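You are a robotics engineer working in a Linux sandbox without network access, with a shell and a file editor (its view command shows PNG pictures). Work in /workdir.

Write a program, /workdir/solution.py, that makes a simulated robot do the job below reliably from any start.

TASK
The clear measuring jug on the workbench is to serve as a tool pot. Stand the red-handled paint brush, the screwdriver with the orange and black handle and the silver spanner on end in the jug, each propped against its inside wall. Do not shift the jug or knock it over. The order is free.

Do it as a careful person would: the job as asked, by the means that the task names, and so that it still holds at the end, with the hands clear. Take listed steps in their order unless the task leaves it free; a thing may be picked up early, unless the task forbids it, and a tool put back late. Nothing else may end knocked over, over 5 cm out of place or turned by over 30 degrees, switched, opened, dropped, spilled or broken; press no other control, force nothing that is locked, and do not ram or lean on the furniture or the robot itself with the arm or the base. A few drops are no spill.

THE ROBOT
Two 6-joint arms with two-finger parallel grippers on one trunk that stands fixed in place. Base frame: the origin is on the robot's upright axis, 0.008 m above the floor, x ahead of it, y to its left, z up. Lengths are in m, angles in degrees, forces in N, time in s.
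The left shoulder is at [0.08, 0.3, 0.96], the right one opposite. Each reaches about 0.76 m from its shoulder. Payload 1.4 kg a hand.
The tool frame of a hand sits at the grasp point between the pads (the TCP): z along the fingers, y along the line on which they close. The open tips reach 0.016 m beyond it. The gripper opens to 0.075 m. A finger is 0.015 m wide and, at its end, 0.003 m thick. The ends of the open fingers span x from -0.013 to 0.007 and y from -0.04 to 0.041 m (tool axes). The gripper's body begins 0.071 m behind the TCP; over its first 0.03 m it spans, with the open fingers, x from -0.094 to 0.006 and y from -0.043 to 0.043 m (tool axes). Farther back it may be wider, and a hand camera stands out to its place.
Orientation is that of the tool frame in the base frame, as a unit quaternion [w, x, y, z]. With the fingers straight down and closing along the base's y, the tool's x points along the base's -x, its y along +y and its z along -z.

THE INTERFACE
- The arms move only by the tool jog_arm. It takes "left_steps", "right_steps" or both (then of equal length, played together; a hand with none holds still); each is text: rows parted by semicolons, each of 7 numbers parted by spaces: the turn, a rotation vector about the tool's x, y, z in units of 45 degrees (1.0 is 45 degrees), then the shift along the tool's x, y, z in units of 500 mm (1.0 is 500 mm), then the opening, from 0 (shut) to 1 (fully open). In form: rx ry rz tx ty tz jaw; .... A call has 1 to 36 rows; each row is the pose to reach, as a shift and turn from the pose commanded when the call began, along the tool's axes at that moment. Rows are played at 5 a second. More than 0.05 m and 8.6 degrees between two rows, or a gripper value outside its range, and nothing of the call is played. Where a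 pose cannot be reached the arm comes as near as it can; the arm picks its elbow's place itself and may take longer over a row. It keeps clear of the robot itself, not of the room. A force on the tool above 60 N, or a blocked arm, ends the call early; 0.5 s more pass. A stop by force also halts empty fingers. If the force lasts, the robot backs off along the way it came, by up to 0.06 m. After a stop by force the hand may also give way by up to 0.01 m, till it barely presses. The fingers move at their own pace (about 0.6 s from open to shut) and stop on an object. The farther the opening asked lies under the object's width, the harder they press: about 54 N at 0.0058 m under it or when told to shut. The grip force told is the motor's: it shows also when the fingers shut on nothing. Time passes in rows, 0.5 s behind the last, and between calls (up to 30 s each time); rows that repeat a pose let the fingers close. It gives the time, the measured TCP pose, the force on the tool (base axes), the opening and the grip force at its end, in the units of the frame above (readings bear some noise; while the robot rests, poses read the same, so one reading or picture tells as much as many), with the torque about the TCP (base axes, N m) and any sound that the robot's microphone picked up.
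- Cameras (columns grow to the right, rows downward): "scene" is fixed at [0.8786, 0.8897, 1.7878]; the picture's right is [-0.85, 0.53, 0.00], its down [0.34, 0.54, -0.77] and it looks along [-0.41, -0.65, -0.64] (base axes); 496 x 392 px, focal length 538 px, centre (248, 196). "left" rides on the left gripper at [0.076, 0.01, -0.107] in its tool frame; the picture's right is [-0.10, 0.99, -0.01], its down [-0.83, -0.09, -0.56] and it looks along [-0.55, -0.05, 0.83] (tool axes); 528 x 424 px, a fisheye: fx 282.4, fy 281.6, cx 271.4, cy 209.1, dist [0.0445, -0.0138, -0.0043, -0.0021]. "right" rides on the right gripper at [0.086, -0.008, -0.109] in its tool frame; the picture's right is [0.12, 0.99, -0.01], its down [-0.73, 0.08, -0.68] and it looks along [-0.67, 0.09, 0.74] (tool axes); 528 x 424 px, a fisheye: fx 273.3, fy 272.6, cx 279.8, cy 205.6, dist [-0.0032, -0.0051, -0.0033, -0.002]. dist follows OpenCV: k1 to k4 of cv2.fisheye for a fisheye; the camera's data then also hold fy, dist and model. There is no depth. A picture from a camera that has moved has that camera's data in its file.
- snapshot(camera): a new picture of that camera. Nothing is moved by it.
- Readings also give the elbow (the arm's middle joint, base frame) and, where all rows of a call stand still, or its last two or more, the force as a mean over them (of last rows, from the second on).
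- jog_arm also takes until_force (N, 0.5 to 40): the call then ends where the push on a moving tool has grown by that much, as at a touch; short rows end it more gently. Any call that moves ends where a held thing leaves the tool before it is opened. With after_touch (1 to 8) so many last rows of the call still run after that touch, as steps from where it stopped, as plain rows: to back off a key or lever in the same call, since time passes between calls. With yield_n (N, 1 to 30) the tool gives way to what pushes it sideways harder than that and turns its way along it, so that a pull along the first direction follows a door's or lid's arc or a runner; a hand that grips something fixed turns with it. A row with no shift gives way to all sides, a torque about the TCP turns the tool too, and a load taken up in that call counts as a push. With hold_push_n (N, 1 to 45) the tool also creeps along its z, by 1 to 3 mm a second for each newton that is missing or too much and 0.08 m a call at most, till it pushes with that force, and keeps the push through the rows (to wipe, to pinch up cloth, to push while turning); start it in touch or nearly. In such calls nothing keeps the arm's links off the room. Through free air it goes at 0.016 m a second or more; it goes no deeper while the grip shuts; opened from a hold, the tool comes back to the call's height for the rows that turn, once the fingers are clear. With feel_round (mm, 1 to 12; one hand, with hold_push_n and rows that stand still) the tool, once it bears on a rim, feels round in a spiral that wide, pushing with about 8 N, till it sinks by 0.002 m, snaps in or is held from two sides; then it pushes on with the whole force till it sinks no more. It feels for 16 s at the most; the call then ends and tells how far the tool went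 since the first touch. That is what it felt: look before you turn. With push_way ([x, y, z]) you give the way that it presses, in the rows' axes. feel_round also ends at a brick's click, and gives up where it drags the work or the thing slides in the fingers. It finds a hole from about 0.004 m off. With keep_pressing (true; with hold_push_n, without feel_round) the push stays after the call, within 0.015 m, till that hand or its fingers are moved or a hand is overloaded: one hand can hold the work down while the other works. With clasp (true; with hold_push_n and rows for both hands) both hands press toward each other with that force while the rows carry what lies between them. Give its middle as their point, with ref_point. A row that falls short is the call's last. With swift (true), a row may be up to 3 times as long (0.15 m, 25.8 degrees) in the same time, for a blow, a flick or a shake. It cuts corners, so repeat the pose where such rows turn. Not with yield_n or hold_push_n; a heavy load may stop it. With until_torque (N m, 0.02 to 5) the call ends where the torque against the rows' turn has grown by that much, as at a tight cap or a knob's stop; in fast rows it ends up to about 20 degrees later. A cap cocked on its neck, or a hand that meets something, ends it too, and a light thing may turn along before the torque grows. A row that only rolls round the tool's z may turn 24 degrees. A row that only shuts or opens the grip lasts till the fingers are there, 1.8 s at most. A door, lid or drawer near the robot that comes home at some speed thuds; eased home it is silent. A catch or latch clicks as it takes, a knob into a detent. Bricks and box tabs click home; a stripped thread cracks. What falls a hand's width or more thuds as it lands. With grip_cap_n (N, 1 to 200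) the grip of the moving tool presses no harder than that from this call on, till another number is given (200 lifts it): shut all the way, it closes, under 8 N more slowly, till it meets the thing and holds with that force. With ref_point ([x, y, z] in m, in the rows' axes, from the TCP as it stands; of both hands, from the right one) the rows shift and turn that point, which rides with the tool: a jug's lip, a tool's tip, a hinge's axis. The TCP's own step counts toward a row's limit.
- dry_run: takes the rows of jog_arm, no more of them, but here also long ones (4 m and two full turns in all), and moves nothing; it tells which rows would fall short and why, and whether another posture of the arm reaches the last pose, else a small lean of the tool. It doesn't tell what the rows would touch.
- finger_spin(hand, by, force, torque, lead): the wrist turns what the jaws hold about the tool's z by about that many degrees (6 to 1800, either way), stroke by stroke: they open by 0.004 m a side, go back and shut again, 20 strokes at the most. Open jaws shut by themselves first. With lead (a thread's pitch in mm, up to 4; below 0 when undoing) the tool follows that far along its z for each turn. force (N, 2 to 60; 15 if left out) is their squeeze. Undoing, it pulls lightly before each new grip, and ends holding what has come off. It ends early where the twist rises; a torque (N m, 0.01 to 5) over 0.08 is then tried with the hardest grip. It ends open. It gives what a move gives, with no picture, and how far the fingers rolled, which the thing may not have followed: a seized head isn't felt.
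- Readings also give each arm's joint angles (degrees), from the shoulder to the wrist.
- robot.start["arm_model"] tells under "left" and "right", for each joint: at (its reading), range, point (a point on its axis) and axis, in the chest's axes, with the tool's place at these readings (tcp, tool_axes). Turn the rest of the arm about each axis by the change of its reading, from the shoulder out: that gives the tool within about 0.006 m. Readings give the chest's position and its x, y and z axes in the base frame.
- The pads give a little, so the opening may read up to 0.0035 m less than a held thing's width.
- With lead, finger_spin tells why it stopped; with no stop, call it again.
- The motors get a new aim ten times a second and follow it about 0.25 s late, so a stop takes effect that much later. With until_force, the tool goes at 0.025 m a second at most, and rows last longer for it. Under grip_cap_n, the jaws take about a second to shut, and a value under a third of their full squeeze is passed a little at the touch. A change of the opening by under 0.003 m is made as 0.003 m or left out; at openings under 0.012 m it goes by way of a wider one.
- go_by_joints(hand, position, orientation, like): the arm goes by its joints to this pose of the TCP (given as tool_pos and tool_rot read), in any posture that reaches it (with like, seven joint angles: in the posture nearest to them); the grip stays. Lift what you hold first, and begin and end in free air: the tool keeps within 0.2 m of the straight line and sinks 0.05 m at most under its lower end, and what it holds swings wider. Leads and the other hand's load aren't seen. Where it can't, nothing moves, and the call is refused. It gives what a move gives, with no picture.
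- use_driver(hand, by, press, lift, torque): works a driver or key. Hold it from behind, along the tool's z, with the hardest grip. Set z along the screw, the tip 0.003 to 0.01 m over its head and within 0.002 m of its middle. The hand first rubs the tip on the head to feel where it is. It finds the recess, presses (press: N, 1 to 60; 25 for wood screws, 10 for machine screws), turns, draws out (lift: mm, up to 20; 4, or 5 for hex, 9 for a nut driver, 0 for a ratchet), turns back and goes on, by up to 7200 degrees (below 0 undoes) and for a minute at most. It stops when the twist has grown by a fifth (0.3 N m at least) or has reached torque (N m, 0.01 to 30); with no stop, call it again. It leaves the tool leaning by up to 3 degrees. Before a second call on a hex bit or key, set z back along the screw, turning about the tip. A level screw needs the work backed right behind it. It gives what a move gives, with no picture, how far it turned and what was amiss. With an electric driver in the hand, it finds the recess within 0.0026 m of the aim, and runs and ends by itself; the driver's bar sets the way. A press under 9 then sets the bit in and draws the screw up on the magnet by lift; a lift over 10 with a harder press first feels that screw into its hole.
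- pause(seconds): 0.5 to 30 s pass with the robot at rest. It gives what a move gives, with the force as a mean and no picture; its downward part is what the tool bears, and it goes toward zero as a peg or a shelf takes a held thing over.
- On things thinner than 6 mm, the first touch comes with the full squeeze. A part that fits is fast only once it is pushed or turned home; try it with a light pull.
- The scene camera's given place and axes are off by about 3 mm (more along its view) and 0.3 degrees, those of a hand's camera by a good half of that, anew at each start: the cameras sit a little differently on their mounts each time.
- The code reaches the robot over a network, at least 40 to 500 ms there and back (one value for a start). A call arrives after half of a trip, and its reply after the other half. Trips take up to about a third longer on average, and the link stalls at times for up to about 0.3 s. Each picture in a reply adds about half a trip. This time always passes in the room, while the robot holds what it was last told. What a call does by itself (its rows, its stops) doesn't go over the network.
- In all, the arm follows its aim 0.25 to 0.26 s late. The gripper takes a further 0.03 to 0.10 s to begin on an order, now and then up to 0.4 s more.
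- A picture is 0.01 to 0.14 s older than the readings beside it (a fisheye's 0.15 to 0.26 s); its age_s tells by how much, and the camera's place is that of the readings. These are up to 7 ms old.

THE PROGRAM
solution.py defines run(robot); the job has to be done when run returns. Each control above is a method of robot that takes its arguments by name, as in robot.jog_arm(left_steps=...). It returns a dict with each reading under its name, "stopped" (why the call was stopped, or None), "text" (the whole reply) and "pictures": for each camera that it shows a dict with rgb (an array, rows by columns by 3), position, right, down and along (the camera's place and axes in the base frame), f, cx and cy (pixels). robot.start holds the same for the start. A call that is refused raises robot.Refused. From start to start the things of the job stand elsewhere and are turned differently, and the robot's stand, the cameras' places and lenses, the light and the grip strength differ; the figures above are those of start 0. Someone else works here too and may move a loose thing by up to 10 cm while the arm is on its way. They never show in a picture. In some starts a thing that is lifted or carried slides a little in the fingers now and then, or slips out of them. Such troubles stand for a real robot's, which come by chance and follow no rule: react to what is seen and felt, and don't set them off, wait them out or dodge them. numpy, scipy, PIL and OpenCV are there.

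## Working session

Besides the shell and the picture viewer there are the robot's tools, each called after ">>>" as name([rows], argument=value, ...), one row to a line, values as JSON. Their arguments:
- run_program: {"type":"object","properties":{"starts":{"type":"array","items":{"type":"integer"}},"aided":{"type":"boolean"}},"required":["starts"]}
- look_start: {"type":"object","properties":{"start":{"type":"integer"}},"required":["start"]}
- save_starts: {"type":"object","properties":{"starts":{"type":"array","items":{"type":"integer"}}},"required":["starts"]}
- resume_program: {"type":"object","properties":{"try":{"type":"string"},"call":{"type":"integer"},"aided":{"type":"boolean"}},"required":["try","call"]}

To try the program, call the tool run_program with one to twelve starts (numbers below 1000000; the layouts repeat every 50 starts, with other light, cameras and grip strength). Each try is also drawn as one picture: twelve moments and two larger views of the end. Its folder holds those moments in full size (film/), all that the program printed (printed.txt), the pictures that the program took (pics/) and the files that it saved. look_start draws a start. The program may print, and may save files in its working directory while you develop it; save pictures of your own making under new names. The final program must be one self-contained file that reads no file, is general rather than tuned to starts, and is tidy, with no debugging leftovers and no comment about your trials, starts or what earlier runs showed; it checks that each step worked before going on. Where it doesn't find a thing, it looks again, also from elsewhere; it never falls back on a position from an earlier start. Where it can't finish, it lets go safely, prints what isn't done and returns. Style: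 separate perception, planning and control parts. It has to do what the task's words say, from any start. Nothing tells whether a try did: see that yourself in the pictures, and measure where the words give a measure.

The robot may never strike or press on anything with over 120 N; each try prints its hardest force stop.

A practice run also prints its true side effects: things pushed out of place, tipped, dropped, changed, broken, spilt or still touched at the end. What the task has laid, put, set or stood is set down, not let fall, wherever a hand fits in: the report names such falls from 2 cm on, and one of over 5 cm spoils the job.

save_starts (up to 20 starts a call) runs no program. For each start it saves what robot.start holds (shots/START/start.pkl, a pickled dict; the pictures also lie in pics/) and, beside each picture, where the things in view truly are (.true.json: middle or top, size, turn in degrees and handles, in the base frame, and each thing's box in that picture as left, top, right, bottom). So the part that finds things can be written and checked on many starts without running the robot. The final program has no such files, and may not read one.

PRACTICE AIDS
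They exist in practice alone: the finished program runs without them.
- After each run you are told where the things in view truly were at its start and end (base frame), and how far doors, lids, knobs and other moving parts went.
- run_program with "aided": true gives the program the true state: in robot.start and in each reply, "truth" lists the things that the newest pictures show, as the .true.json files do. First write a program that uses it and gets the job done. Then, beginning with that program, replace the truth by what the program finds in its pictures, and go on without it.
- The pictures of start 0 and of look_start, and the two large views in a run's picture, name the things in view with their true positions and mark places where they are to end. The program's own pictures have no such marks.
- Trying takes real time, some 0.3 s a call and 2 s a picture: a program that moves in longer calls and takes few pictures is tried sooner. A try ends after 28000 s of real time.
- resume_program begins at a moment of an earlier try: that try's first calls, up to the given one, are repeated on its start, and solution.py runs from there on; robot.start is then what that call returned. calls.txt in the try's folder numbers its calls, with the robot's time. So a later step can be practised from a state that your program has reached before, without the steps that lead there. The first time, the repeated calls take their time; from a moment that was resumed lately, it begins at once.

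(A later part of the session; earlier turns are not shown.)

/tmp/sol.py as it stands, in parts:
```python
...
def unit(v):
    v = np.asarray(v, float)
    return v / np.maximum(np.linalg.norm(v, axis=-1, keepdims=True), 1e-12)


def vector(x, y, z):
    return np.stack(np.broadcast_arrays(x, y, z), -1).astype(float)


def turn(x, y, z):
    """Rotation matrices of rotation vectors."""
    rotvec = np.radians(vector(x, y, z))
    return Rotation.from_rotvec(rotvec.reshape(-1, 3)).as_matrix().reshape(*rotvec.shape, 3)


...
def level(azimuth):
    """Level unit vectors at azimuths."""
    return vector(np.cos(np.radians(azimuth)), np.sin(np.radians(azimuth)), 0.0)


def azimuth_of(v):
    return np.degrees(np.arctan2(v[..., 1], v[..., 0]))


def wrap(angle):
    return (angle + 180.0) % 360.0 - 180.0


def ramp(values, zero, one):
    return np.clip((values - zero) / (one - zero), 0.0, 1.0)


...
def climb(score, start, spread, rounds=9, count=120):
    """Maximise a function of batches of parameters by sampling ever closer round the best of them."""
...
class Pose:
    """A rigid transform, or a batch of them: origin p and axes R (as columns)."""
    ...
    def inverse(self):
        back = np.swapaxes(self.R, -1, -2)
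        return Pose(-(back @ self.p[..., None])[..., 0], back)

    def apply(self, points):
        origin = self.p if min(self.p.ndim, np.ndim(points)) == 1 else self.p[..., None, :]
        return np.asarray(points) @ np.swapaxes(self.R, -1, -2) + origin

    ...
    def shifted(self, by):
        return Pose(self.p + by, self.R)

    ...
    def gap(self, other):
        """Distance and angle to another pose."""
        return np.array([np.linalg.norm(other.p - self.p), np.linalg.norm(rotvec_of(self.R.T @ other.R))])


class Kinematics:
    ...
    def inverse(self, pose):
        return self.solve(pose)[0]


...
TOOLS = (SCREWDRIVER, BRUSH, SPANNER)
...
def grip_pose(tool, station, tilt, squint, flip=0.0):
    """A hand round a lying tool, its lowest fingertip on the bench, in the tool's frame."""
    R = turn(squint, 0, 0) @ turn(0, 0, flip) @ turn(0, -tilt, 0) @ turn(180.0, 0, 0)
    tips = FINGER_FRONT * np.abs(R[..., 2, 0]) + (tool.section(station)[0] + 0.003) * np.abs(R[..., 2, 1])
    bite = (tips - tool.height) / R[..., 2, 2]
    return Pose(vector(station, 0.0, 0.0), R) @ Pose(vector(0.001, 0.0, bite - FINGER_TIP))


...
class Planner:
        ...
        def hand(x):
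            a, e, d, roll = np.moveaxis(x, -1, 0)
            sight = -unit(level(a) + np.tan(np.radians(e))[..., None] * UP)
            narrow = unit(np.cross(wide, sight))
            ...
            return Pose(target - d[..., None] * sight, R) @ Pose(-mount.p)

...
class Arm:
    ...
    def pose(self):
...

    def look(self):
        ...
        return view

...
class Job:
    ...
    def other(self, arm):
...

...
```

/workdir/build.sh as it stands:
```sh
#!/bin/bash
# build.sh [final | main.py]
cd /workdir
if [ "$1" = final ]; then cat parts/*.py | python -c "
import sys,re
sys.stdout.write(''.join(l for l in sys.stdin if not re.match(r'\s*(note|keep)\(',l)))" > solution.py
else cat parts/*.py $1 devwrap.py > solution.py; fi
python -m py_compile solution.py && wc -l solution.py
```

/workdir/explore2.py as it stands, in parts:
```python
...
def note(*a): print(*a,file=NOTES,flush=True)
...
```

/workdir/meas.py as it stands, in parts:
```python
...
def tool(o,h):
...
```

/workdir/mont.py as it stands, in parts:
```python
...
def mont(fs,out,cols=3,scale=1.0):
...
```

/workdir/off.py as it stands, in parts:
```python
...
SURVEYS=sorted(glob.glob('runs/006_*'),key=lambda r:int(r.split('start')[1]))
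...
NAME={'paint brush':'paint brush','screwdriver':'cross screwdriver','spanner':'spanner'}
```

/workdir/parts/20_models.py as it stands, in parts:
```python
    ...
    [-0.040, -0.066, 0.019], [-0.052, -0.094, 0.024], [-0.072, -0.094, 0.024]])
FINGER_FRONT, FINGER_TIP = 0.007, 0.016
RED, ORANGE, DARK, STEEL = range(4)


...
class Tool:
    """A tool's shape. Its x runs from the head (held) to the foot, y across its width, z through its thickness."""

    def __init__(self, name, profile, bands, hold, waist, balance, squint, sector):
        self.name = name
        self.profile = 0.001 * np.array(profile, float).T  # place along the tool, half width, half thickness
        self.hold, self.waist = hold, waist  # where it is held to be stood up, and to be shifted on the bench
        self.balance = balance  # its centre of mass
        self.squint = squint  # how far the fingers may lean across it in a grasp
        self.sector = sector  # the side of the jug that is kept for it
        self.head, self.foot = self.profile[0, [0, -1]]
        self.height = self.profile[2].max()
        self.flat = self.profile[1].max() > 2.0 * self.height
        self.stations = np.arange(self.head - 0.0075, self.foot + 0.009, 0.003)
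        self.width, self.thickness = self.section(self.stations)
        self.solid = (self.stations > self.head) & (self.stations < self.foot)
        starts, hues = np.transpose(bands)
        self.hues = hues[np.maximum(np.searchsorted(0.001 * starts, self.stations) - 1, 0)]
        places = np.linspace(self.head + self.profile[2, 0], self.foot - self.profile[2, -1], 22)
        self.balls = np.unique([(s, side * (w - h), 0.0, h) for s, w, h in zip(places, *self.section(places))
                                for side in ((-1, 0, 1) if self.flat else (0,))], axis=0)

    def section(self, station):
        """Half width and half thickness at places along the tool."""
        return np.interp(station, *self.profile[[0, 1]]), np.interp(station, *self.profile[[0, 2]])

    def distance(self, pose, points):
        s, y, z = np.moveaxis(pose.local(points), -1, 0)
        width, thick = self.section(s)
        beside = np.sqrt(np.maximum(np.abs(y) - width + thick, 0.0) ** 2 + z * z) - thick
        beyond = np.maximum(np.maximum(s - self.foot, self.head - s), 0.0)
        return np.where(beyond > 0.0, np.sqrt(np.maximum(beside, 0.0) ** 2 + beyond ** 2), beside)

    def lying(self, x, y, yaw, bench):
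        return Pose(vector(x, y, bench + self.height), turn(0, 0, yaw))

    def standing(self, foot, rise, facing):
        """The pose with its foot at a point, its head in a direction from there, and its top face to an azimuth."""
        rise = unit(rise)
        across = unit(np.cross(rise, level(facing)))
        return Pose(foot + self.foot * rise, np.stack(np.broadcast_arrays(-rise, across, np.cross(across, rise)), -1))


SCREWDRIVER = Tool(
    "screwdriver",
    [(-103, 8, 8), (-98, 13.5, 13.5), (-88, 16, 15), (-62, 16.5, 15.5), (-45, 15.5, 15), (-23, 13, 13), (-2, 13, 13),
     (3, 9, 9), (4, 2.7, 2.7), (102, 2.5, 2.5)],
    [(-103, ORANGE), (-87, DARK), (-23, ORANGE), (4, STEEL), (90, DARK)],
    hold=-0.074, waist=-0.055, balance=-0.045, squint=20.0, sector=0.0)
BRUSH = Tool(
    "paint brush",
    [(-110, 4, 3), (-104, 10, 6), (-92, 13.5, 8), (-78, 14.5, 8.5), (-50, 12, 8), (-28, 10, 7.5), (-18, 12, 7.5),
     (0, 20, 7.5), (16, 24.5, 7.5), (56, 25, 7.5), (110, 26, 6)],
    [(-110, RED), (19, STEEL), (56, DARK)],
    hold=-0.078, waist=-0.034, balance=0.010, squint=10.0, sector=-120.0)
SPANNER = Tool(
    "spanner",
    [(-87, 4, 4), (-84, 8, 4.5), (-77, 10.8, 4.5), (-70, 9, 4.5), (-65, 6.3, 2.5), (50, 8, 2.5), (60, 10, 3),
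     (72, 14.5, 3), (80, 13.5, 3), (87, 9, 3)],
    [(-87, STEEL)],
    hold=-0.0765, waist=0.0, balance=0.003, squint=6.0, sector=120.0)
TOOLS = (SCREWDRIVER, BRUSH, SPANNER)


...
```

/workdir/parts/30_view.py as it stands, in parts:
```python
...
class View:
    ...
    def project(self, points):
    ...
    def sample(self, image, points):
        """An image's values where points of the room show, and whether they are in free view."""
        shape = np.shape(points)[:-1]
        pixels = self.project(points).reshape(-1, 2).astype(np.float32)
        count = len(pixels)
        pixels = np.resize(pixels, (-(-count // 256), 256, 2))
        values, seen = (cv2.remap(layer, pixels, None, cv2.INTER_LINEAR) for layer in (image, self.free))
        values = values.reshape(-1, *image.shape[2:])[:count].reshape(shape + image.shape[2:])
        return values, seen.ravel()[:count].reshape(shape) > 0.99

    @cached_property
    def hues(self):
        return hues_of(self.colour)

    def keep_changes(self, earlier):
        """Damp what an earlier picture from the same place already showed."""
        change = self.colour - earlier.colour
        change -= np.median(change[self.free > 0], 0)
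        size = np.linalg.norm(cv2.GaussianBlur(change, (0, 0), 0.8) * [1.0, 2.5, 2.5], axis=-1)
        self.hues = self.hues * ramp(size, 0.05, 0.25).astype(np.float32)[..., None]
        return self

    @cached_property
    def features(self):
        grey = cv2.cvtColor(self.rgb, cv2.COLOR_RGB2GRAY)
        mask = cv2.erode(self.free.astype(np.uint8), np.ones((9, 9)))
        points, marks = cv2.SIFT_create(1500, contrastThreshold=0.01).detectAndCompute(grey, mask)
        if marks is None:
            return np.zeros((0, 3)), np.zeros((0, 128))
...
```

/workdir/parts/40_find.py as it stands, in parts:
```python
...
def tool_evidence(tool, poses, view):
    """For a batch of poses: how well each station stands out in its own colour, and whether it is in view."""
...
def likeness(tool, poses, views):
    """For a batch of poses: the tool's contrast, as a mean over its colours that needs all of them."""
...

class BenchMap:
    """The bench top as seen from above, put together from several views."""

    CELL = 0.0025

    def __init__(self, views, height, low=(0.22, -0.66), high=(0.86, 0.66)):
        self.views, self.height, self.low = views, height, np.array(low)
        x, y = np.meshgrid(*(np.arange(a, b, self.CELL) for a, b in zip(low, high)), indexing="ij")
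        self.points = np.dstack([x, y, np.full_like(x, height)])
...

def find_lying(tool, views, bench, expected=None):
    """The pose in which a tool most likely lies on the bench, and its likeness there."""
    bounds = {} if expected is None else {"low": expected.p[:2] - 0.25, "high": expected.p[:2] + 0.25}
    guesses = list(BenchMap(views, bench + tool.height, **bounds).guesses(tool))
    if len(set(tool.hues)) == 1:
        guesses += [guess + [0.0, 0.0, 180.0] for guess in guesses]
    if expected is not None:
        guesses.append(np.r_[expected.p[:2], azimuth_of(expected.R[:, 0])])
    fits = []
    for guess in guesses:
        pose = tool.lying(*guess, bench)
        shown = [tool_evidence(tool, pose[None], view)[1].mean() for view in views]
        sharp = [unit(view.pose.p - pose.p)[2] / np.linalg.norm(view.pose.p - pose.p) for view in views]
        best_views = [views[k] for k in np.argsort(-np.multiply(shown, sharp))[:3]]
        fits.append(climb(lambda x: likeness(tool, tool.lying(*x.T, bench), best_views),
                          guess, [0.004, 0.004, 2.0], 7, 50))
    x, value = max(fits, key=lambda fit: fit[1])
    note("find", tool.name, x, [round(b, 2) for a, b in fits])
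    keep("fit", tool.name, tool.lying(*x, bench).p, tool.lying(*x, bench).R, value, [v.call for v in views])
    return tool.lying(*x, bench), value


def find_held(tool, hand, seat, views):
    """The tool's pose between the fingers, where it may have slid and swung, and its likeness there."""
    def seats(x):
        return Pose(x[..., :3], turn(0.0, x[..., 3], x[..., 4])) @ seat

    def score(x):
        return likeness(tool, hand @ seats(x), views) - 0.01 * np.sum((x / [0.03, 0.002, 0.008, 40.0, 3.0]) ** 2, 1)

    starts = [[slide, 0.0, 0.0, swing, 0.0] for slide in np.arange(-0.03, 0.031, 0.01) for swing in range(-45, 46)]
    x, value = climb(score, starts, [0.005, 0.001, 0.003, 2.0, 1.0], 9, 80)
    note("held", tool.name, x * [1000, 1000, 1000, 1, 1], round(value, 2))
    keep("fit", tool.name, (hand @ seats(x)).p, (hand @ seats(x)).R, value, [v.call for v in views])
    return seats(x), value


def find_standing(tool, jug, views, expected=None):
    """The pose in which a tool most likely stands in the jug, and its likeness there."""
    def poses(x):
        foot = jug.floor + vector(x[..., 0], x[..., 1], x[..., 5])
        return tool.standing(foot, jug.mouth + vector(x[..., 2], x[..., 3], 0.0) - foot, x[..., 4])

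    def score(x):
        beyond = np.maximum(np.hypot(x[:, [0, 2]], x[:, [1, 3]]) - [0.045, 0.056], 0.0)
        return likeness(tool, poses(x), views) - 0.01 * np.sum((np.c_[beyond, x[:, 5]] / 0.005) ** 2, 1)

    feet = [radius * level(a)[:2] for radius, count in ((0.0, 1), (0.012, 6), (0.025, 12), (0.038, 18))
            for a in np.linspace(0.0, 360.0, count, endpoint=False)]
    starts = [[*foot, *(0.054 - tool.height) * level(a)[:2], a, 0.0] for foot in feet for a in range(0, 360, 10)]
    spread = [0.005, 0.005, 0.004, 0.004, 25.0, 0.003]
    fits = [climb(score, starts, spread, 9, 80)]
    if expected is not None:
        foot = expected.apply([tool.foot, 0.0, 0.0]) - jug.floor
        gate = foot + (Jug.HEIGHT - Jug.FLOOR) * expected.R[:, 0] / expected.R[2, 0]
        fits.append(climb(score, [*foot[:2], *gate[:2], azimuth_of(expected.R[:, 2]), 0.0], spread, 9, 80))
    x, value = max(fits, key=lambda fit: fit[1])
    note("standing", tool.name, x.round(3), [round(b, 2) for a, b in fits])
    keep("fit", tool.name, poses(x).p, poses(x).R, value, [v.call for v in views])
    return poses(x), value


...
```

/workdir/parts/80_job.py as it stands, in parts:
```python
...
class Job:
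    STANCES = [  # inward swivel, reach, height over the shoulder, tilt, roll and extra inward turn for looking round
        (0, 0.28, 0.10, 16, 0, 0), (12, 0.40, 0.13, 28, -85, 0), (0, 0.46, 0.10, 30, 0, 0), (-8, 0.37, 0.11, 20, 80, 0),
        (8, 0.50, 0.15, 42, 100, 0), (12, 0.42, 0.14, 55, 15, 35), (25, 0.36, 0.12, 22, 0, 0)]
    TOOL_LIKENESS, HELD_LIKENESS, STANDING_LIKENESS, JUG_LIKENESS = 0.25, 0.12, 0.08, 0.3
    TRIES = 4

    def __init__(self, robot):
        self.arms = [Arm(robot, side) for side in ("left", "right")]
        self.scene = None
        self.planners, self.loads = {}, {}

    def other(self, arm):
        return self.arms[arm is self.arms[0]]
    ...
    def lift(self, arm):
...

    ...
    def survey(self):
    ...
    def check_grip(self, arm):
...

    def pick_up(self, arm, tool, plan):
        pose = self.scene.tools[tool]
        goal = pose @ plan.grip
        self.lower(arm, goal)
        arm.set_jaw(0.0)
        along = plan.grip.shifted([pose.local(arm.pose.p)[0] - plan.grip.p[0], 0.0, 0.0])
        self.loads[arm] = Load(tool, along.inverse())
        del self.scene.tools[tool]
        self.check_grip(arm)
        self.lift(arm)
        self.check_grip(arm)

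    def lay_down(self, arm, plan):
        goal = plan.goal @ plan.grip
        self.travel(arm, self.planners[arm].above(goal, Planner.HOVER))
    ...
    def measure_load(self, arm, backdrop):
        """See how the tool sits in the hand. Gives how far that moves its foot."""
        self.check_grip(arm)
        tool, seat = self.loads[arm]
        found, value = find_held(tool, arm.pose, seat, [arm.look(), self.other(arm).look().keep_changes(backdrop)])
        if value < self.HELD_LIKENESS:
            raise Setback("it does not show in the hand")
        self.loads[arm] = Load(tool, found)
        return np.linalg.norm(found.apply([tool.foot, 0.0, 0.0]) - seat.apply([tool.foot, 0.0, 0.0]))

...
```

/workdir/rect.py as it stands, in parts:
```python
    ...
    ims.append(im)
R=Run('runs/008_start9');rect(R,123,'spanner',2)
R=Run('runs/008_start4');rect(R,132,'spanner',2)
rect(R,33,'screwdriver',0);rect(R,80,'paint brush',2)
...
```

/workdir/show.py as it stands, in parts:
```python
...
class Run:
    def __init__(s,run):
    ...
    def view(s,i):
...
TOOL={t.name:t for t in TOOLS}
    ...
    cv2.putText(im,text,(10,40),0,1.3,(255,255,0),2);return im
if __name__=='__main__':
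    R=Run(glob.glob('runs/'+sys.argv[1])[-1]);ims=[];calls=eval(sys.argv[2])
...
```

View /workdir/pics/a.png

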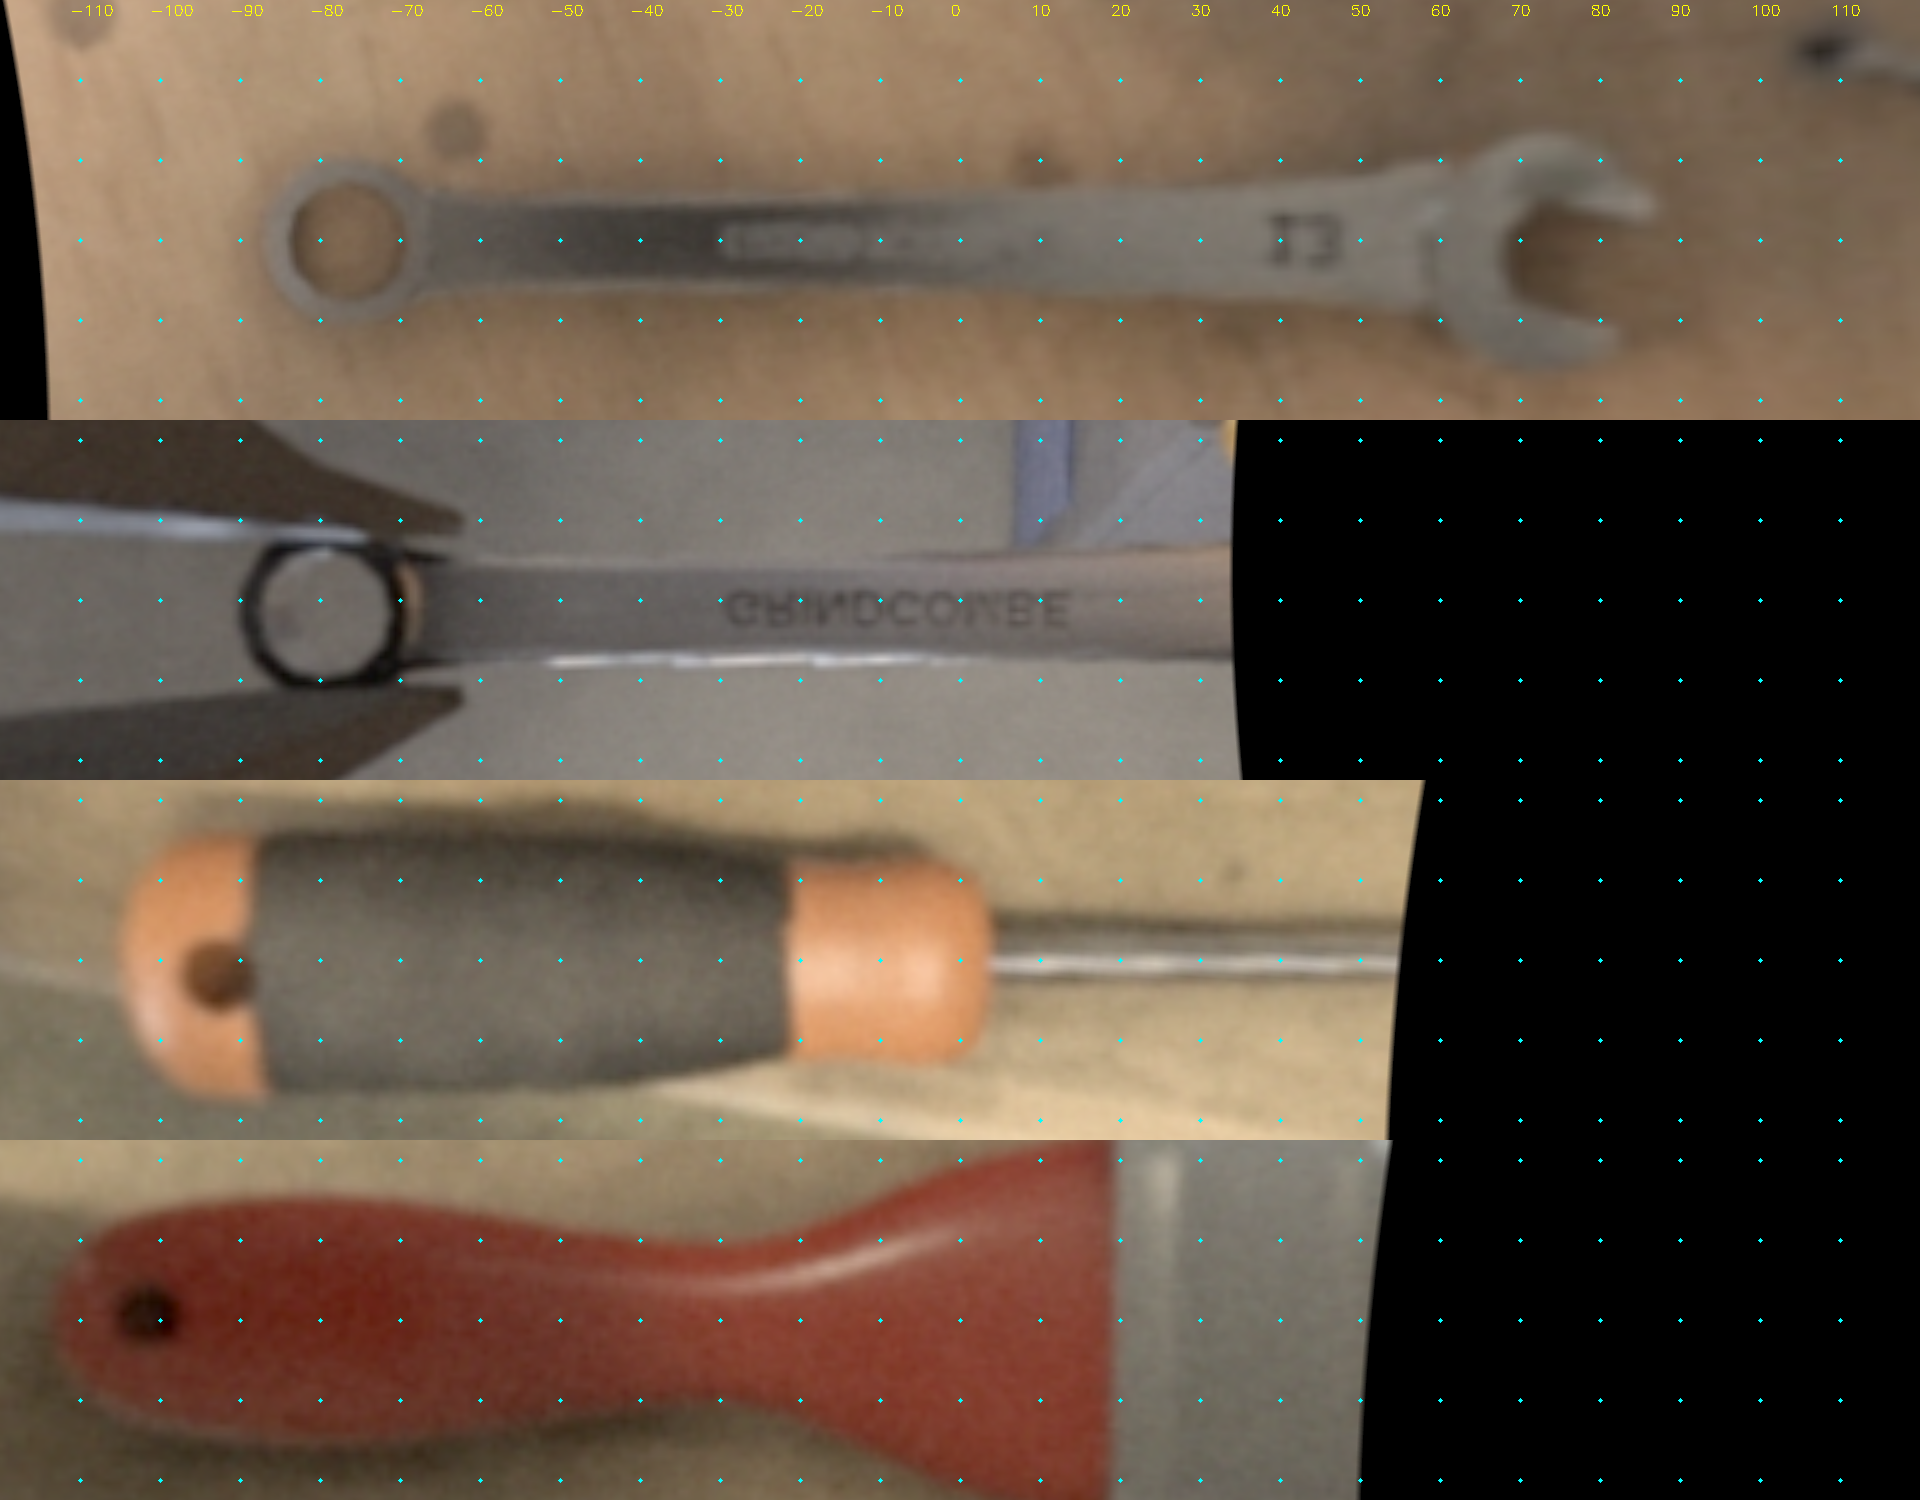

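```bash
cd /workdir && cp -r parts parts_v1 && python - <<'E'
import re
def sub(f,a,b):
    s=open(f).read();assert s.count(a)==1,(f,a,s.count(a));open(f,'w').write(s.replace(a,b))
f='parts/20_models.py'
sub(f,"def __init__(self, name, profile, bands, hold,","def __init__(self, name, profile, bands, holes, hold,")
sub(f,"""                                for side in ((-1, 0, 1) if self.flat else (0,))], axis=0)
""","""                                for side in ((-1, 0, 1) if self.flat else (0,))], axis=0)
        self.strokes = self._trace(0.001 * starts[1:], holes)

    def _trace(self, seams, holes):
        \"\"\"Short strokes along the outline, the seams and the holes; their ends are stations and shares of the width.\"\"\"
        lengths = np.r_[0.0, np.cumsum(np.hypot(*np.diff(self.profile[:2]) * [[1.0], [2.5]]))]
        stations = np.interp(np.linspace(0.0, lengths[-1], 50), lengths, self.profile[0])
        lines = [np.c_[stations, np.full(50, side)] for side in (-1.0, 1.0)]
        for station in (self.head, *seams, self.foot):
            shares = np.linspace(-0.8, 0.8, 2 + min(int(self.section(station)[0] / 0.0015), 10))
            lines.append(np.c_[np.full_like(shares, station), shares])
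        for station, radius, span in holes:
            rim = 0.001 * (vector(station, 0.0, 0.0) - radius * level(np.linspace(-span / 2, span / 2, span // 18 + 1)))
            lines.append(np.c_[rim[:, 0], rim[:, 1] / self.section(rim[:, 0])[0]])
        return np.concatenate([np.stack([line[:-1], line[1:]], 1) for line in lines])

    def outline(self, poses, eye):
        \"\"\"For a batch of poses: the ends of the strokes in the room, on the side that faces an eye.\"\"\"
        station, share = self.strokes.reshape(-1, 2).T
        width, thick = self.section(station)
        sight = np.einsum("ni,nij->nj", eye - poses.p, poses.R)
        angle = np.arctan2(sight[:, 2:] / thick, sight[:, 1:2] / width) + np.arcsin(share)
        return poses.apply(vector(station, width * np.cos(angle), thick * np.sin(angle))).reshape(len(angle), -1, 2, 3)
""")
s=open(f).read();a=s.index('SCREWDRIVER = Tool(');b=s.index('TOOLS = (')
s=s[:a]+'''SCREWDRIVER = Tool(
    "screwdriver",
    [(-102, 7, 7), (-100, 10.5, 10.5), (-97, 13.5, 13.5), (-91, 16, 15), (-62, 16.5, 15.5), (-45, 15.5, 15),
     (-32, 14, 14), (-22, 12.3, 12.3), (-4, 13, 13), (0, 11.5, 11.5), (3, 8, 8), (4, 2.7, 2.7), (102, 2.5, 2.5)],
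    [(-102, ORANGE), (-86, DARK), (-22, ORANGE), (4, STEEL), (90, DARK)], [],
    hold=-0.074, waist=-0.055, balance=-0.045, squint=20.0, sector=0.0)
BRUSH = Tool(
    "paint brush",
    [(-110, 4, 3), (-107, 8.5, 5), (-102, 12, 6.5), (-93, 14.5, 8), (-78, 15.5, 8.5), (-63, 14, 8), (-43, 11, 8),
     (-30, 9.8, 7.5), (-19, 11.5, 7.5), (-9, 16, 7.5), (1, 21, 7.5), (11, 23.8, 7.5), (20, 24.7, 7.5), (56, 25, 7.5),
     (110, 25.5, 6)],
    [(-110, RED), (20, STEEL), (56, DARK)], [],
    hold=-0.078, waist=-0.034, balance=0.010, squint=10.0, sector=-120.0)
SPANNER = Tool(
    "spanner",
    [(-86.5, 3, 4.5), (-84, 7.2, 4.5), (-80.5, 9.6, 4.5), (-76.5, 10.4, 4.5), (-72, 9.4, 4.5), (-67, 6.6, 3),
     (-50, 5.7, 2.5), (-10, 6, 2.5), (48, 8, 2.5), (61, 10, 3), (66, 13, 3), (73, 14.6, 3), (80, 13, 3), (86, 8, 3)],
    [(-86.5, STEEL)], [(-76.5, 7.5, 360), (74.5, 6.5, 180)],
    hold=-0.0765, waist=0.0, balance=0.003, squint=6.0, sector=120.0)
'''+s[b:]
open(f,'w').write(s)
f='parts/30_view.py'
sub(f,'''        shape = np.shape(points)[:-1]
        pixels = self.project(points).reshape(-1, 2).astype(np.float32)
''','''        return self.read(image, self.project(points))

    def read(self, image, pixels):
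        shape = pixels.shape[:-1]
        pixels = pixels.reshape(-1, 2).astype(np.float32)
''')
sub(f,'''    def keep_changes(''','''    @cached_property
    def edges(self):
        """Cosine and sine of twice the direction of the edge at each pixel, scaled by how clear it is."""
        down, right = np.gradient(self.colour * np.float32([1.0, 1.5, 1.5]), axis=(0, 1))
        xx, yy, xy = (cv2.GaussianBlur(np.sum(a * b, 2), (0, 0), 0.5)
                      for a, b in ((right, right), (down, down), (right, down)))
        power = xx + yy
        scale = 0.5 * power + cv2.GaussianBlur(power, (0, 0), 3.0) + 2.0 * np.median(power)
        return np.dstack([yy - xx, -2.0 * xy]) / scale[..., None]

    def keep_changes(''')
sub(f,'''        self.hues = self.hues * ramp(size, 0.05, 0.25).astype(np.float32)[..., None]
''','''        fresh = ramp(size, 0.05, 0.25).astype(np.float32)
        self.hues, self.edges = self.hues * fresh[..., None], self.edges * cv2.dilate(fresh, np.ones((5, 5)))[..., None]
''')
f='parts/40_find.py'
sub(f,'''class BenchMap:''','''def crispness(tool, poses, view):
    """For a batch of poses: how well the tool's strokes lie on edges of the picture."""
    ends = view.project(tool.outline(poses, view.pose.p))
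    edges, seen = view.read(view.edges, ends.mean(2))
    x, y = np.moveaxis(unit(ends[:, :, 1] - ends[:, :, 0]), -1, 0)
    return np.mean(seen * (edges[..., 0] * (x * x - y * y) + edges[..., 1] * 2.0 * x * y - 0.1), 1)


class BenchMap:''')
E
cat > t_edge.py <<'E'
from show import *
def draw(v,tool,pose,text='',im=None,k=2):
    im=cv2.resize(v.rgb,None,fx=k,fy=k,interpolation=cv2.INTER_CUBIC) if im is None else im
    for a,b in v.project(tool.outline(pose[None],v.pose.p))[0]:
        cv2.circle(im,tuple(((a+b)/2*k+(k-1)/2).round().astype(int).tolist()),1,(0,255,255),-1)
    cv2.putText(im,text,(10,40),0,1.1,(255,255,0),2);return im
if __name__=='__main__':
  ims=[]
  for run,calls in(('runs/008_start9',(123,149)),('runs/008_start4',(33,80,120))):
    R=Run(run)
    for k in R.K:
        if k[1]=='fit' and k[0] in calls:
            t=TOOL[k[2]];v=R.view(k[6][0]);P=Pose(k[3],k[4])
            for flip in (0,180)[:1+(t is SPANNER)]:
                f=lambda x:P@Pose(vector(x[...,0],x[...,1],x[...,3]),turn(0,0,x[...,2]+flip))
                t0=time.time();x,val=climb(lambda x:crispness(t,f(x),v),[[s,y,0,0] for s in np.arange(-.02,.02,.002) for y in(-.001,0,.001)],[.002,.001,.7,.002],7,60)
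                print(k[0],k[2],flip,x*[1000,1000,1,1000],round(val,3),round(time.time()-t0,2),crispness(t,f(x+np.outer(np.arange(-12,13,3)*.001,[1,0,0,0])),v).round(2))
                if not flip: ims.append(draw(v,t,f(x),'%d %.2f'%(k[0],val))[:600,228:828])
  e=v.edges;ims.append(cv2.resize(np.clip(np.dstack([np.hypot(e[...,0],e[...,1])]*3)*200,0,255).astype(np.uint8),None,fx=2,fy=2)[:600,228:828])
  mont(ims,'pics/a.png',3,1.)
E
python t_edge.py
```

```text
123 spanner 0 [-0.279  0.246  0.137  0.391] 0.587 0.04 [0.16 0.2  0.26 0.36 0.59 0.44 0.31 0.25 0.21]
123 spanner 180 [-0.623  0.885  0.602 -2.782] 0.301 0.02 [0.13 0.1  0.12 0.18 0.3  0.21 0.1  0.13 0.11]
149 spanner 0 [-18.294   1.479   0.264  -1.05 ] 0.491 0.04 [0.22 0.27 0.32 0.41 0.49 0.4  0.32 0.28 0.27]
149 spanner 180 [-18.728   1.488  -1.795  -1.647] 0.32 0.02 [0.25 0.27 0.28 0.27 0.32 0.26 0.23 0.2  0.18]
33 screwdriver 0 [ 0.062 -0.374 -0.625  1.323] 0.391 0.04 [0.17 0.15 0.22 0.27 0.39 0.28 0.17 0.16 0.12]
80 paint brush 0 [-2.211  0.457  0.353  0.962] 0.465 0.04 [0.1  0.14 0.19 0.29 0.46 0.35 0.24 0.19 0.12]
120 spanner 0 [-11.615   0.836  -0.7    -0.205] 0.458 0.04 [0.25 0.27 0.32 0.38 0.46 0.34 0.27 0.25 0.24]
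120 spanner 180 [-11.857   0.549   1.307  -0.585] 0.265 0.02 [0.15 0.19 0.23 0.24 0.26 0.2  0.16 0.14 0.13]
```

View /workdir/pics/a.png

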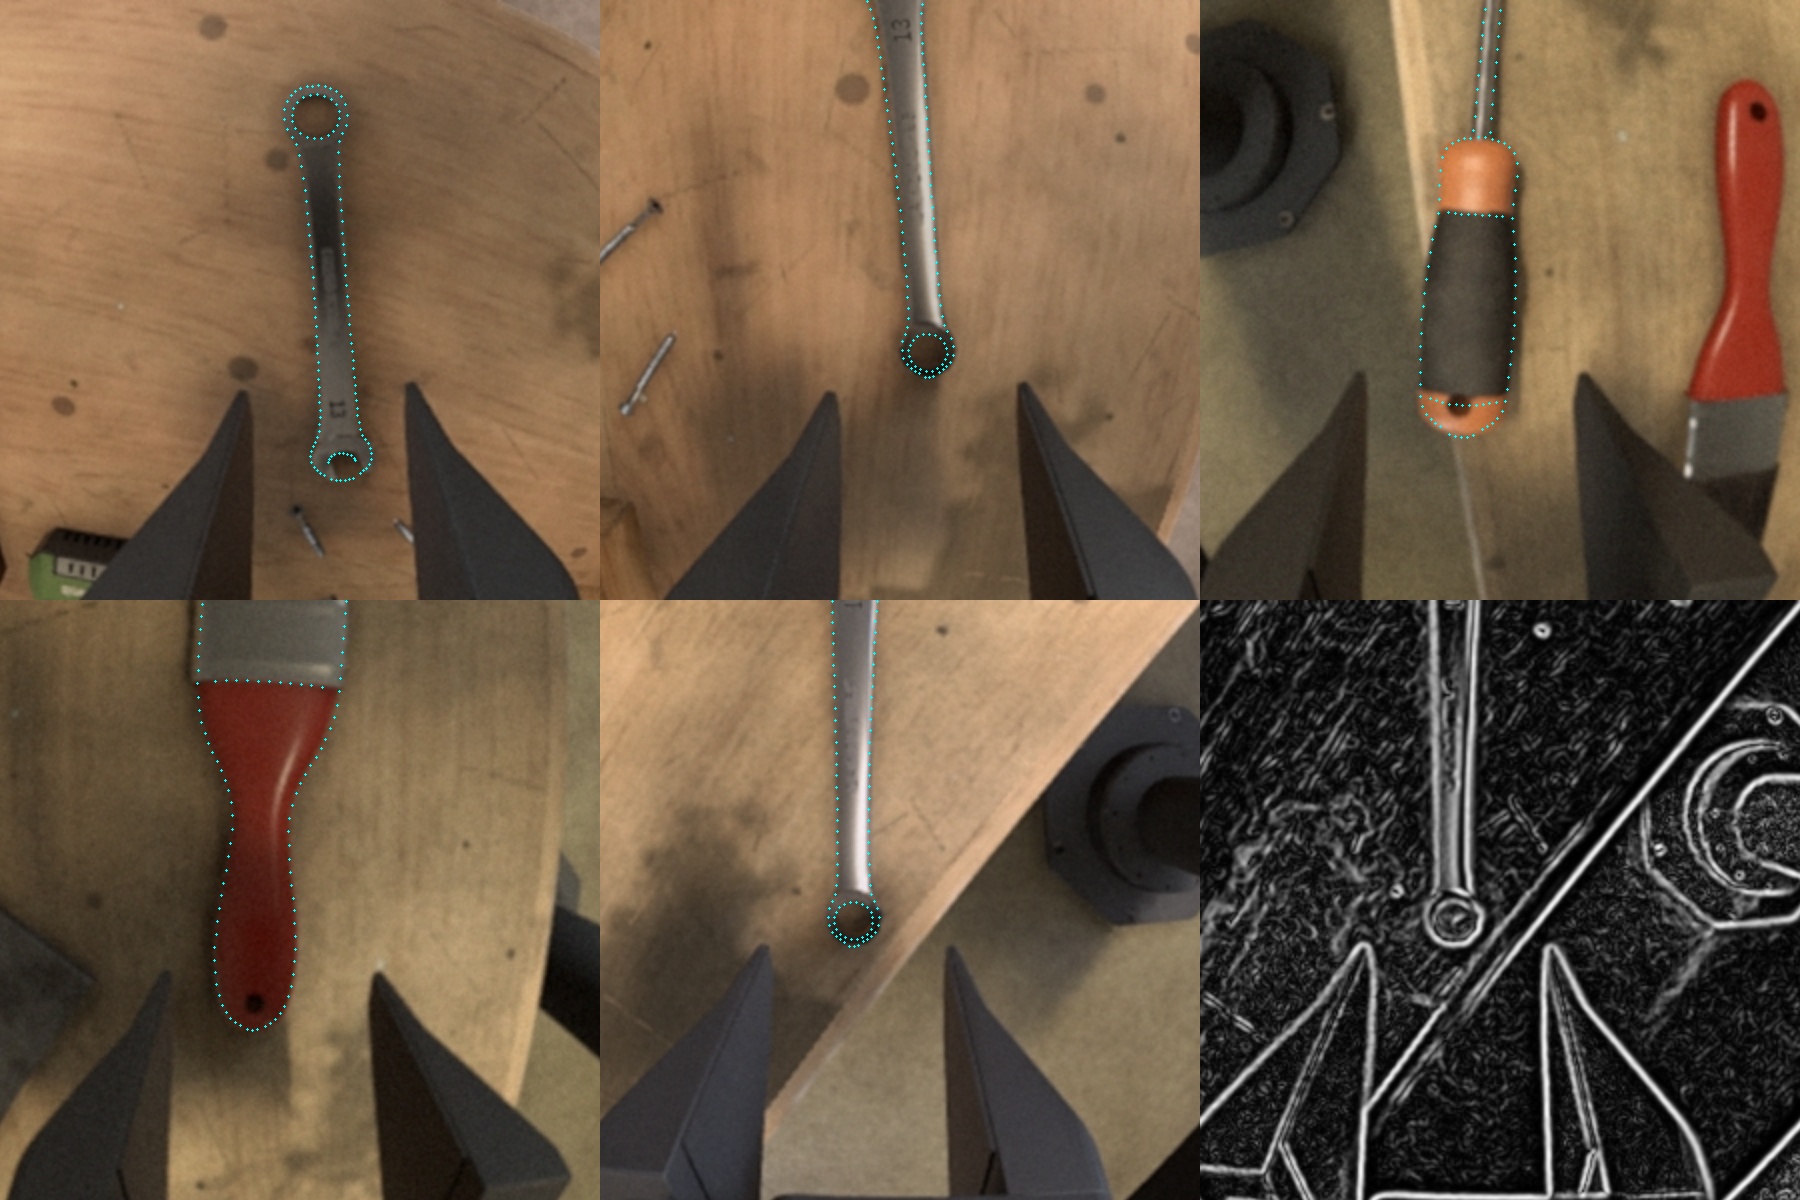

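```bash
cd /workdir && cat > ed.py <<'E'
def sub(f,a,b):
    f='/workdir/parts/'+f if '/' not in f else f
    s=open(f).read();assert s.count(a)==1,(f,a,s.count(a));open(f,'w').write(s.replace(a,b))
def between(f,a,b,new):
    f='/workdir/parts/'+f if '/' not in f else f
    s=open(f).read();assert s.count(a)==1,(f,a,s.count(a));i=s.index(a);j=s.index(b,i+1) if b else len(s);open(f,'w').write(s[:i]+new+s[j:])
E
python - <<'E'
from ed import *
sub('20_models.py','(-86, DARK)','(-85, DARK)')
between('40_find.py','def find_lying(','def find_standing(','''def find_lying(tool, views, bench, expected=None):
    """The pose in which a tool most likely lies on the bench, and how well its colours and edges fit there."""
    bounds = {} if expected is None else {"low": expected.p[:2] - 0.25, "high": expected.p[:2] + 0.25}
    guesses = list(BenchMap(views, bench + tool.height, **bounds).guesses(tool))
    if expected is not None:
        guesses.append(np.r_[expected.p[:2], azimuth_of(expected.R[:, 0])])
    fits = []
    for guess in guesses:
        pose = tool.lying(*guess, bench)
        shown = [tool_evidence(tool, pose[None], view)[1].mean() for view in views]
        sharp = [unit(view.pose.p - pose.p)[2] / np.linalg.norm(view.pose.p - pose.p) for view in views]
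        best_views = [views[k] for k in np.argsort(-np.multiply(shown, sharp))[:3]]
        x = climb(lambda x: likeness(tool, tool.lying(*x.T, bench), best_views), guess, [0.004, 0.004, 2.0], 6, 40)[0]
        for flip in (0.0, 180.0) if len(set(tool.hues)) == 1 else (0.0,):
            fits.append(sharpen(tool, tool.lying(*x + [0.0, 0.0, flip], bench), best_views))
    pose, value = max(fits, key=lambda fit: fit[1])
    note("find", tool.name, pose.p, azimuth_of(pose.R[:, 0]).round(1), [round(b, 2) for a, b in fits])
    keep("fit", tool.name, pose.p, pose.R, value, [v.call for v in views])
    return pose, value


def sharpen(tool, rough, views):
    """Fit a lying tool's edges, from a pose that was found by its colours."""
    def poses(x):
        return rough @ Pose(vector(x[..., 0], x[..., 1], 0.0), turn(0, 0, x[..., 2]))

    def score(x):
        return np.mean([crispness(tool, poses(x), view) for view in views], 0)

    starts = [[along, beside, 0.0] for along in np.linspace(-0.024, 0.024, 25) for beside in (-0.001, 0.0, 0.001)]
    x, value = climb(score, starts, [0.002, 0.001, 0.8], 6, 40)
    return poses(x), value + 0.5 * likeness(tool, poses(x[None]), views)[0]


def find_held(tool, seat, own, other=None):
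    """The tool's pose between the fingers, where it may have slid and swung, and how well its edges fit there.

    own is a view from the hand that holds it, other one from the other hand, whose calibration may differ a little.
    """
    def seats(x):
        return Pose(x[..., :3] + PADS, turn(0.0, x[..., 3], x[..., 4])) @ seat.shifted(-PADS)

    def score(x):
        value = crispness(tool, own.hand @ seats(x), own)
        if other:
            value = value + 0.7 * crispness(tool, (own.hand @ seats(x)).shifted(x[:, 5:] @ other.pose.R[:, :2].T), other)
        return value - 0.01 * np.sum(np.hypot(x / [0.008, 0.002, 0.004, 12.0, 2.0, 0.003, 0.003], 0.5) - 0.5, 1)

    starts = [[slide, 0.0, depth, swing, 0.0, 0.0, 0.0] for slide in np.linspace(-0.024, 0.024, 17)
              for depth in (-0.004, 0.0, 0.004) for swing in range(-44, 45, 2)]
    spread = [0.002, 0.0007, 0.002, 2.0, 0.7, 0.003, 0.003]
    x, value = max((climb(score, start, spread, 10, 120) for start in (starts, np.zeros(7))), key=lambda fit: fit[1])
    note("held", tool.name, (x * [1000, 1000, 1000, 1, 1, 1000, 1000]).round(1), round(value, 2), crispness(tool, own.hand @ seats(x[None]), own))
    keep("fit", tool.name, (own.hand @ seats(x)).p, (own.hand @ seats(x)).R, value, [v.call for v in (own, other) if v])
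    return seats(x), value


''')
sub('20_models.py','FINGER_FRONT, FINGER_TIP = 0.007, 0.016\n','FINGER_FRONT, FINGER_TIP = 0.007, 0.016\nPADS = np.array([0.0, 0.0, 0.008])  # about where the fingers press on a tool\n')
E
cat t_find.py; cat > t_held.py <<'E'
from t_edge import *
sol.note=print
ims=[]
for run in sorted(glob.glob('runs/'+sys.argv[1])):
    R=Run(run);seat={}
    for k in R.K:
        if k[1]=='fit' and len(k[6])==2 and k[3][2]>R.z+.07 and R.view(k[6][0]).hand.gap(Pose(k[3]))[0]<.12:
            t=TOOL[k[2]];a,b=map(R.view,k[6])
            if t not in seat:
                back=R.view([i for i in range(k[6][0]) if R.L[i][0]=='snapshot' and R.L[i][1]['camera']==b.side][-1]);seat[t]=grip_pose(t,t.hold,12.,0.).inverse()
            b.keep_changes(back);t0=time.time()
            print(k[0],end=' ');find_held(t,seat[t],a)
            print(k[0],end=' ');s,val=find_held(t,seat[t],a,b)
            ims+=[draw(a,t,a.hand@s,str(k[0]))[:600,328:728],draw(b,t,a.hand@s)[:400,128:1028].transpose(1,0,2)[150:750]]
print(time.time()-t0)
mont(ims,'pics/a.png',10,.48)
E
python t_held.py '008*'
```

```text
from off import *
ims=[]
for r in SURVEYS:
    s=survey(r);print(r,s.W)
    for tool in TOOLS:
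        sol.note=lambda *a:print('   ',[b for _,b in a[2]],end=' ')
        t0=time.time();p,val=find_lying(tool,s.V,s.z);t=s.T[NAME[tool.name]]
        print(tool.name,'%.2f'%val,(1000*(p.p-t['centre'])[:2]).round(),'%.1f'%wrap(azimuth_of(p.R[:,0])-t['yaw']),'%.1fs'%(time.time()-t0))
        U,W=np.meshgrid(np.arange(-.13,.13,.0005),np.arange(-.035,.035,.0005));P=p.apply(np.dstack([U,W,U*0]))
        best=None
        for v in s.V:
            im,ok=v.sample(v.rgb.astype(np.float32),P);d=v.pose.p-P.mean((0,1));q=ok.mean()**8*d[2]**2/np.linalg.norm(d)**3
            if best is None or q>best[0]: best=(q,im)
        im=best[1].astype(np.uint8).copy()
        for a,w in zip(tool.stations[tool.solid],tool.width[tool.solid]):
            for sg in (-1,1): cv2.circle(im,(round((a+.13)*2000),round((sg*w+.035)*2000)),1,(0,255,255),-1)
        ims.append(im)
mont(ims,'pics/a.png',3)
45 held screwdriver [ 0.6 -0.3  3.  -1.5 -2.1  0.3 -0.6] 0.3 [0.317]
45 held screwdriver [ 0.5  0.1  3.4 -3.6 -2.3 -0.9 -1.3] 0.6 [0.308]
48 held screwdriver [ 0.2 -0.4  3.5 -2.7 -1.3  0.2 -0.2] 0.26 [0.271]
48 held screwdriver [ 0.1 -0.6  3.3 -4.  -0.8 -0.6 -1.3] 0.57 [0.259]
59 held screwdriver [ 0.5 -0.2  3.6 -1.9 -2.  -0.3  0.6] 0.29 [0.303]
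59 held screwdriver [ 0.4 -0.3  3.4 -3.2 -1.7 -3.9 -0.7] 0.59 [0.297]
63 held screwdriver [ 0.3 -0.3  3.3 -2.5 -2.  -0.1  0.1] 0.31 [0.32]
63 held screwdriver [ 0.4  0.   2.7 -3.1 -2.2 -4.6  0.1] 0.56 [0.326]
92 held paint brush [-1.5 -0.2  2.9 -3.2 -2.1 -0.2 -0.9] 0.34 [0.354]
92 held paint brush [-2.  -0.7  3.1 -2.  -1.8 -0.  -3.1] 0.62 [0.324]
100 held paint brush [-1.5 -0.   3.  -3.1 -2.3 -0.9  0.6] 0.34 [0.358]
100 held paint brush [-2.   0.2  3.  -1.8 -2.6 -0.6 -0.8] 0.69 [0.353]
133 held spanner [-11.   -0.7   2.9 -10.8  -0.3  -1.3   2. ] 0.29 [0.317]
133 held spanner [-9.8  0.6  1.3 -2.1 -0.1  2.2 -3.7] 0.52 [0.241]
142 held spanner [-9.7 -0.5  1.6 -9.7 -0.1  0.1  2. ] 0.27 [0.293]
142 held spanner [-8.2  0.3  2.8 -2.1  0.2  1.8 -0.6] 0.46 [0.239]
45 held screwdriver [-2.6  0.   4.4 -0.6  0.6  0.   0.1] 0.36 [0.371]
45 held screwdriver [-2.3 -0.4  0.6 -1.6  0.7 -3.3  0.8] 0.64 [0.345]
53 held screwdriver [-2.5 -0.1  4.9  0.2  0.9 -0.5  0.5] 0.35 [0.362]
53 held screwdriver [-2.1 -0.3  3.8 -1.4  1.  -4.2  4.8] 0.58 [0.344]
57 held screwdriver [-2.3 -0.   4.7 -0.1  0.4  0.5  0.1] 0.32 [0.33]
57 held screwdriver [-2.  -0.3  0.7 -1.5  0.5 -4.4  1.9] 0.5 [0.299]
89 held paint brush [-1.   0.5  2.5 -7.7  1.2 -1.  -1. ] 0.34 [0.353]
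89 held paint brush [-0.6  0.6  1.8 -8.4  1.1 -0.5  2.4] 0.7 [0.354]
92 held paint brush [-0.5  0.5  2.1 -8.4  1.2 -1.6 -0.3] 0.34 [0.351]
92 held paint brush [-0.5  0.3  1.7 -8.4  1.3 -0.6  2.3] 0.69 [0.355]
100 held paint brush [-1.3  0.2  2.1 -7.3  1.7 -1.2 -0.9] 0.33 [0.341]
100 held paint brush [-0.7  0.3  2.2 -8.4  1.5 -1.6  4.1] 0.69 [0.349]
105 held paint brush [-0.7  0.3  2.  -8.5  1.3 -1.6  1.5] 0.34 [0.357]
105 held paint brush [-1.5  0.2  1.7 -7.1  1.1 -3.1  4.6] 0.67 [0.34]
0.8505902290344238
```

```bash
cd /workdir && cat > t_find.py <<'E'
from off import *
for r in SURVEYS:
    s=survey(r);print(r[9:],end=' ')
    for tool in TOOLS:
        got=[];sol.note=lambda *a:got.extend(a[4])
        t0=time.time();p,val=find_lying(tool,s.V,s.z);t=s.T[NAME[tool.name]]
        print('|',np.sort(got)[::-1][:3].round(2),(1000*(p.p-t['centre'])[:2]).round(),'%.1f'%wrap(azimuth_of(p.R[:,0])-t['yaw']),end=' ')
    print('%.1fs'%(time.time()-t0))
E
python t_find.py
python - <<'E'
from ed import *
sub('80_job.py','find_held(tool, arm.pose, seat, [arm.look(), self.other(arm).look().keep_changes(backdrop)])','find_held(tool, seat, arm.look(), self.other(arm).look().keep_changes(backdrop))')
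sub('80_job.py','''        self.check_grip(arm)
        self.lift(arm)
        self.check_grip(arm)
''','''        self.check_grip(arm)
        find_held(*self.loads[arm], arm.look())
        self.lift(arm)
        self.check_grip(arm)
        find_held(*self.loads[arm], arm.look())
''')
sub('80_job.py','= 0.25, 0.12, 0.08, 0.3','= 0.38, 0.25, 0.08, 0.3')
sub('80_job.py','TRIES = 4','TRIES = 2')
E
./build.sh
```

```text
start3 | [ 0.63  0.19 -0.04] [10. -3.] 0.2 | [ 0.94  0.1  -0.04] [13. -4.] -0.1 1507 solution.pyTraceback (most recent call last):
  File "/workdir/t_find.py", line 6, in <module>
    t0=time.time();p,val=find_lying(tool,s.V,s.z);t=s.T[NAME[tool.name]]
                         ~~~~~~~~~~^^^^^^^^^^^^^^
  File "/tmp/sol.py", line 627, in find_lying
    guesses = list(BenchMap(views, bench + tool.height, **bounds).guesses(tool))
                   ~~~~~~~~~~~~~~~~~~~~~~~~~~~~~~~~~~~~~~~~~~~~~~~~~~~~~~^^^^^^
  File "/tmp/sol.py", line 615, in guesses
    at(hue, middle) - np.maximum(at(hue, middle + side), at(hue, middle - side)))
    ~~^^^^^^^^^^^^^
  File "/tmp/sol.py", line 607, in at
    return padded[hue, i:i + rows, j:j + cols]
           ~~~~~~^^^^^^^^^^^^^^^^^^^^^^^^^^^^^
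IndexError: only integers, slices (`:`), ellipsis (`...`), numpy.newaxis (`None`) and integer or boolean arrays are valid indices
```

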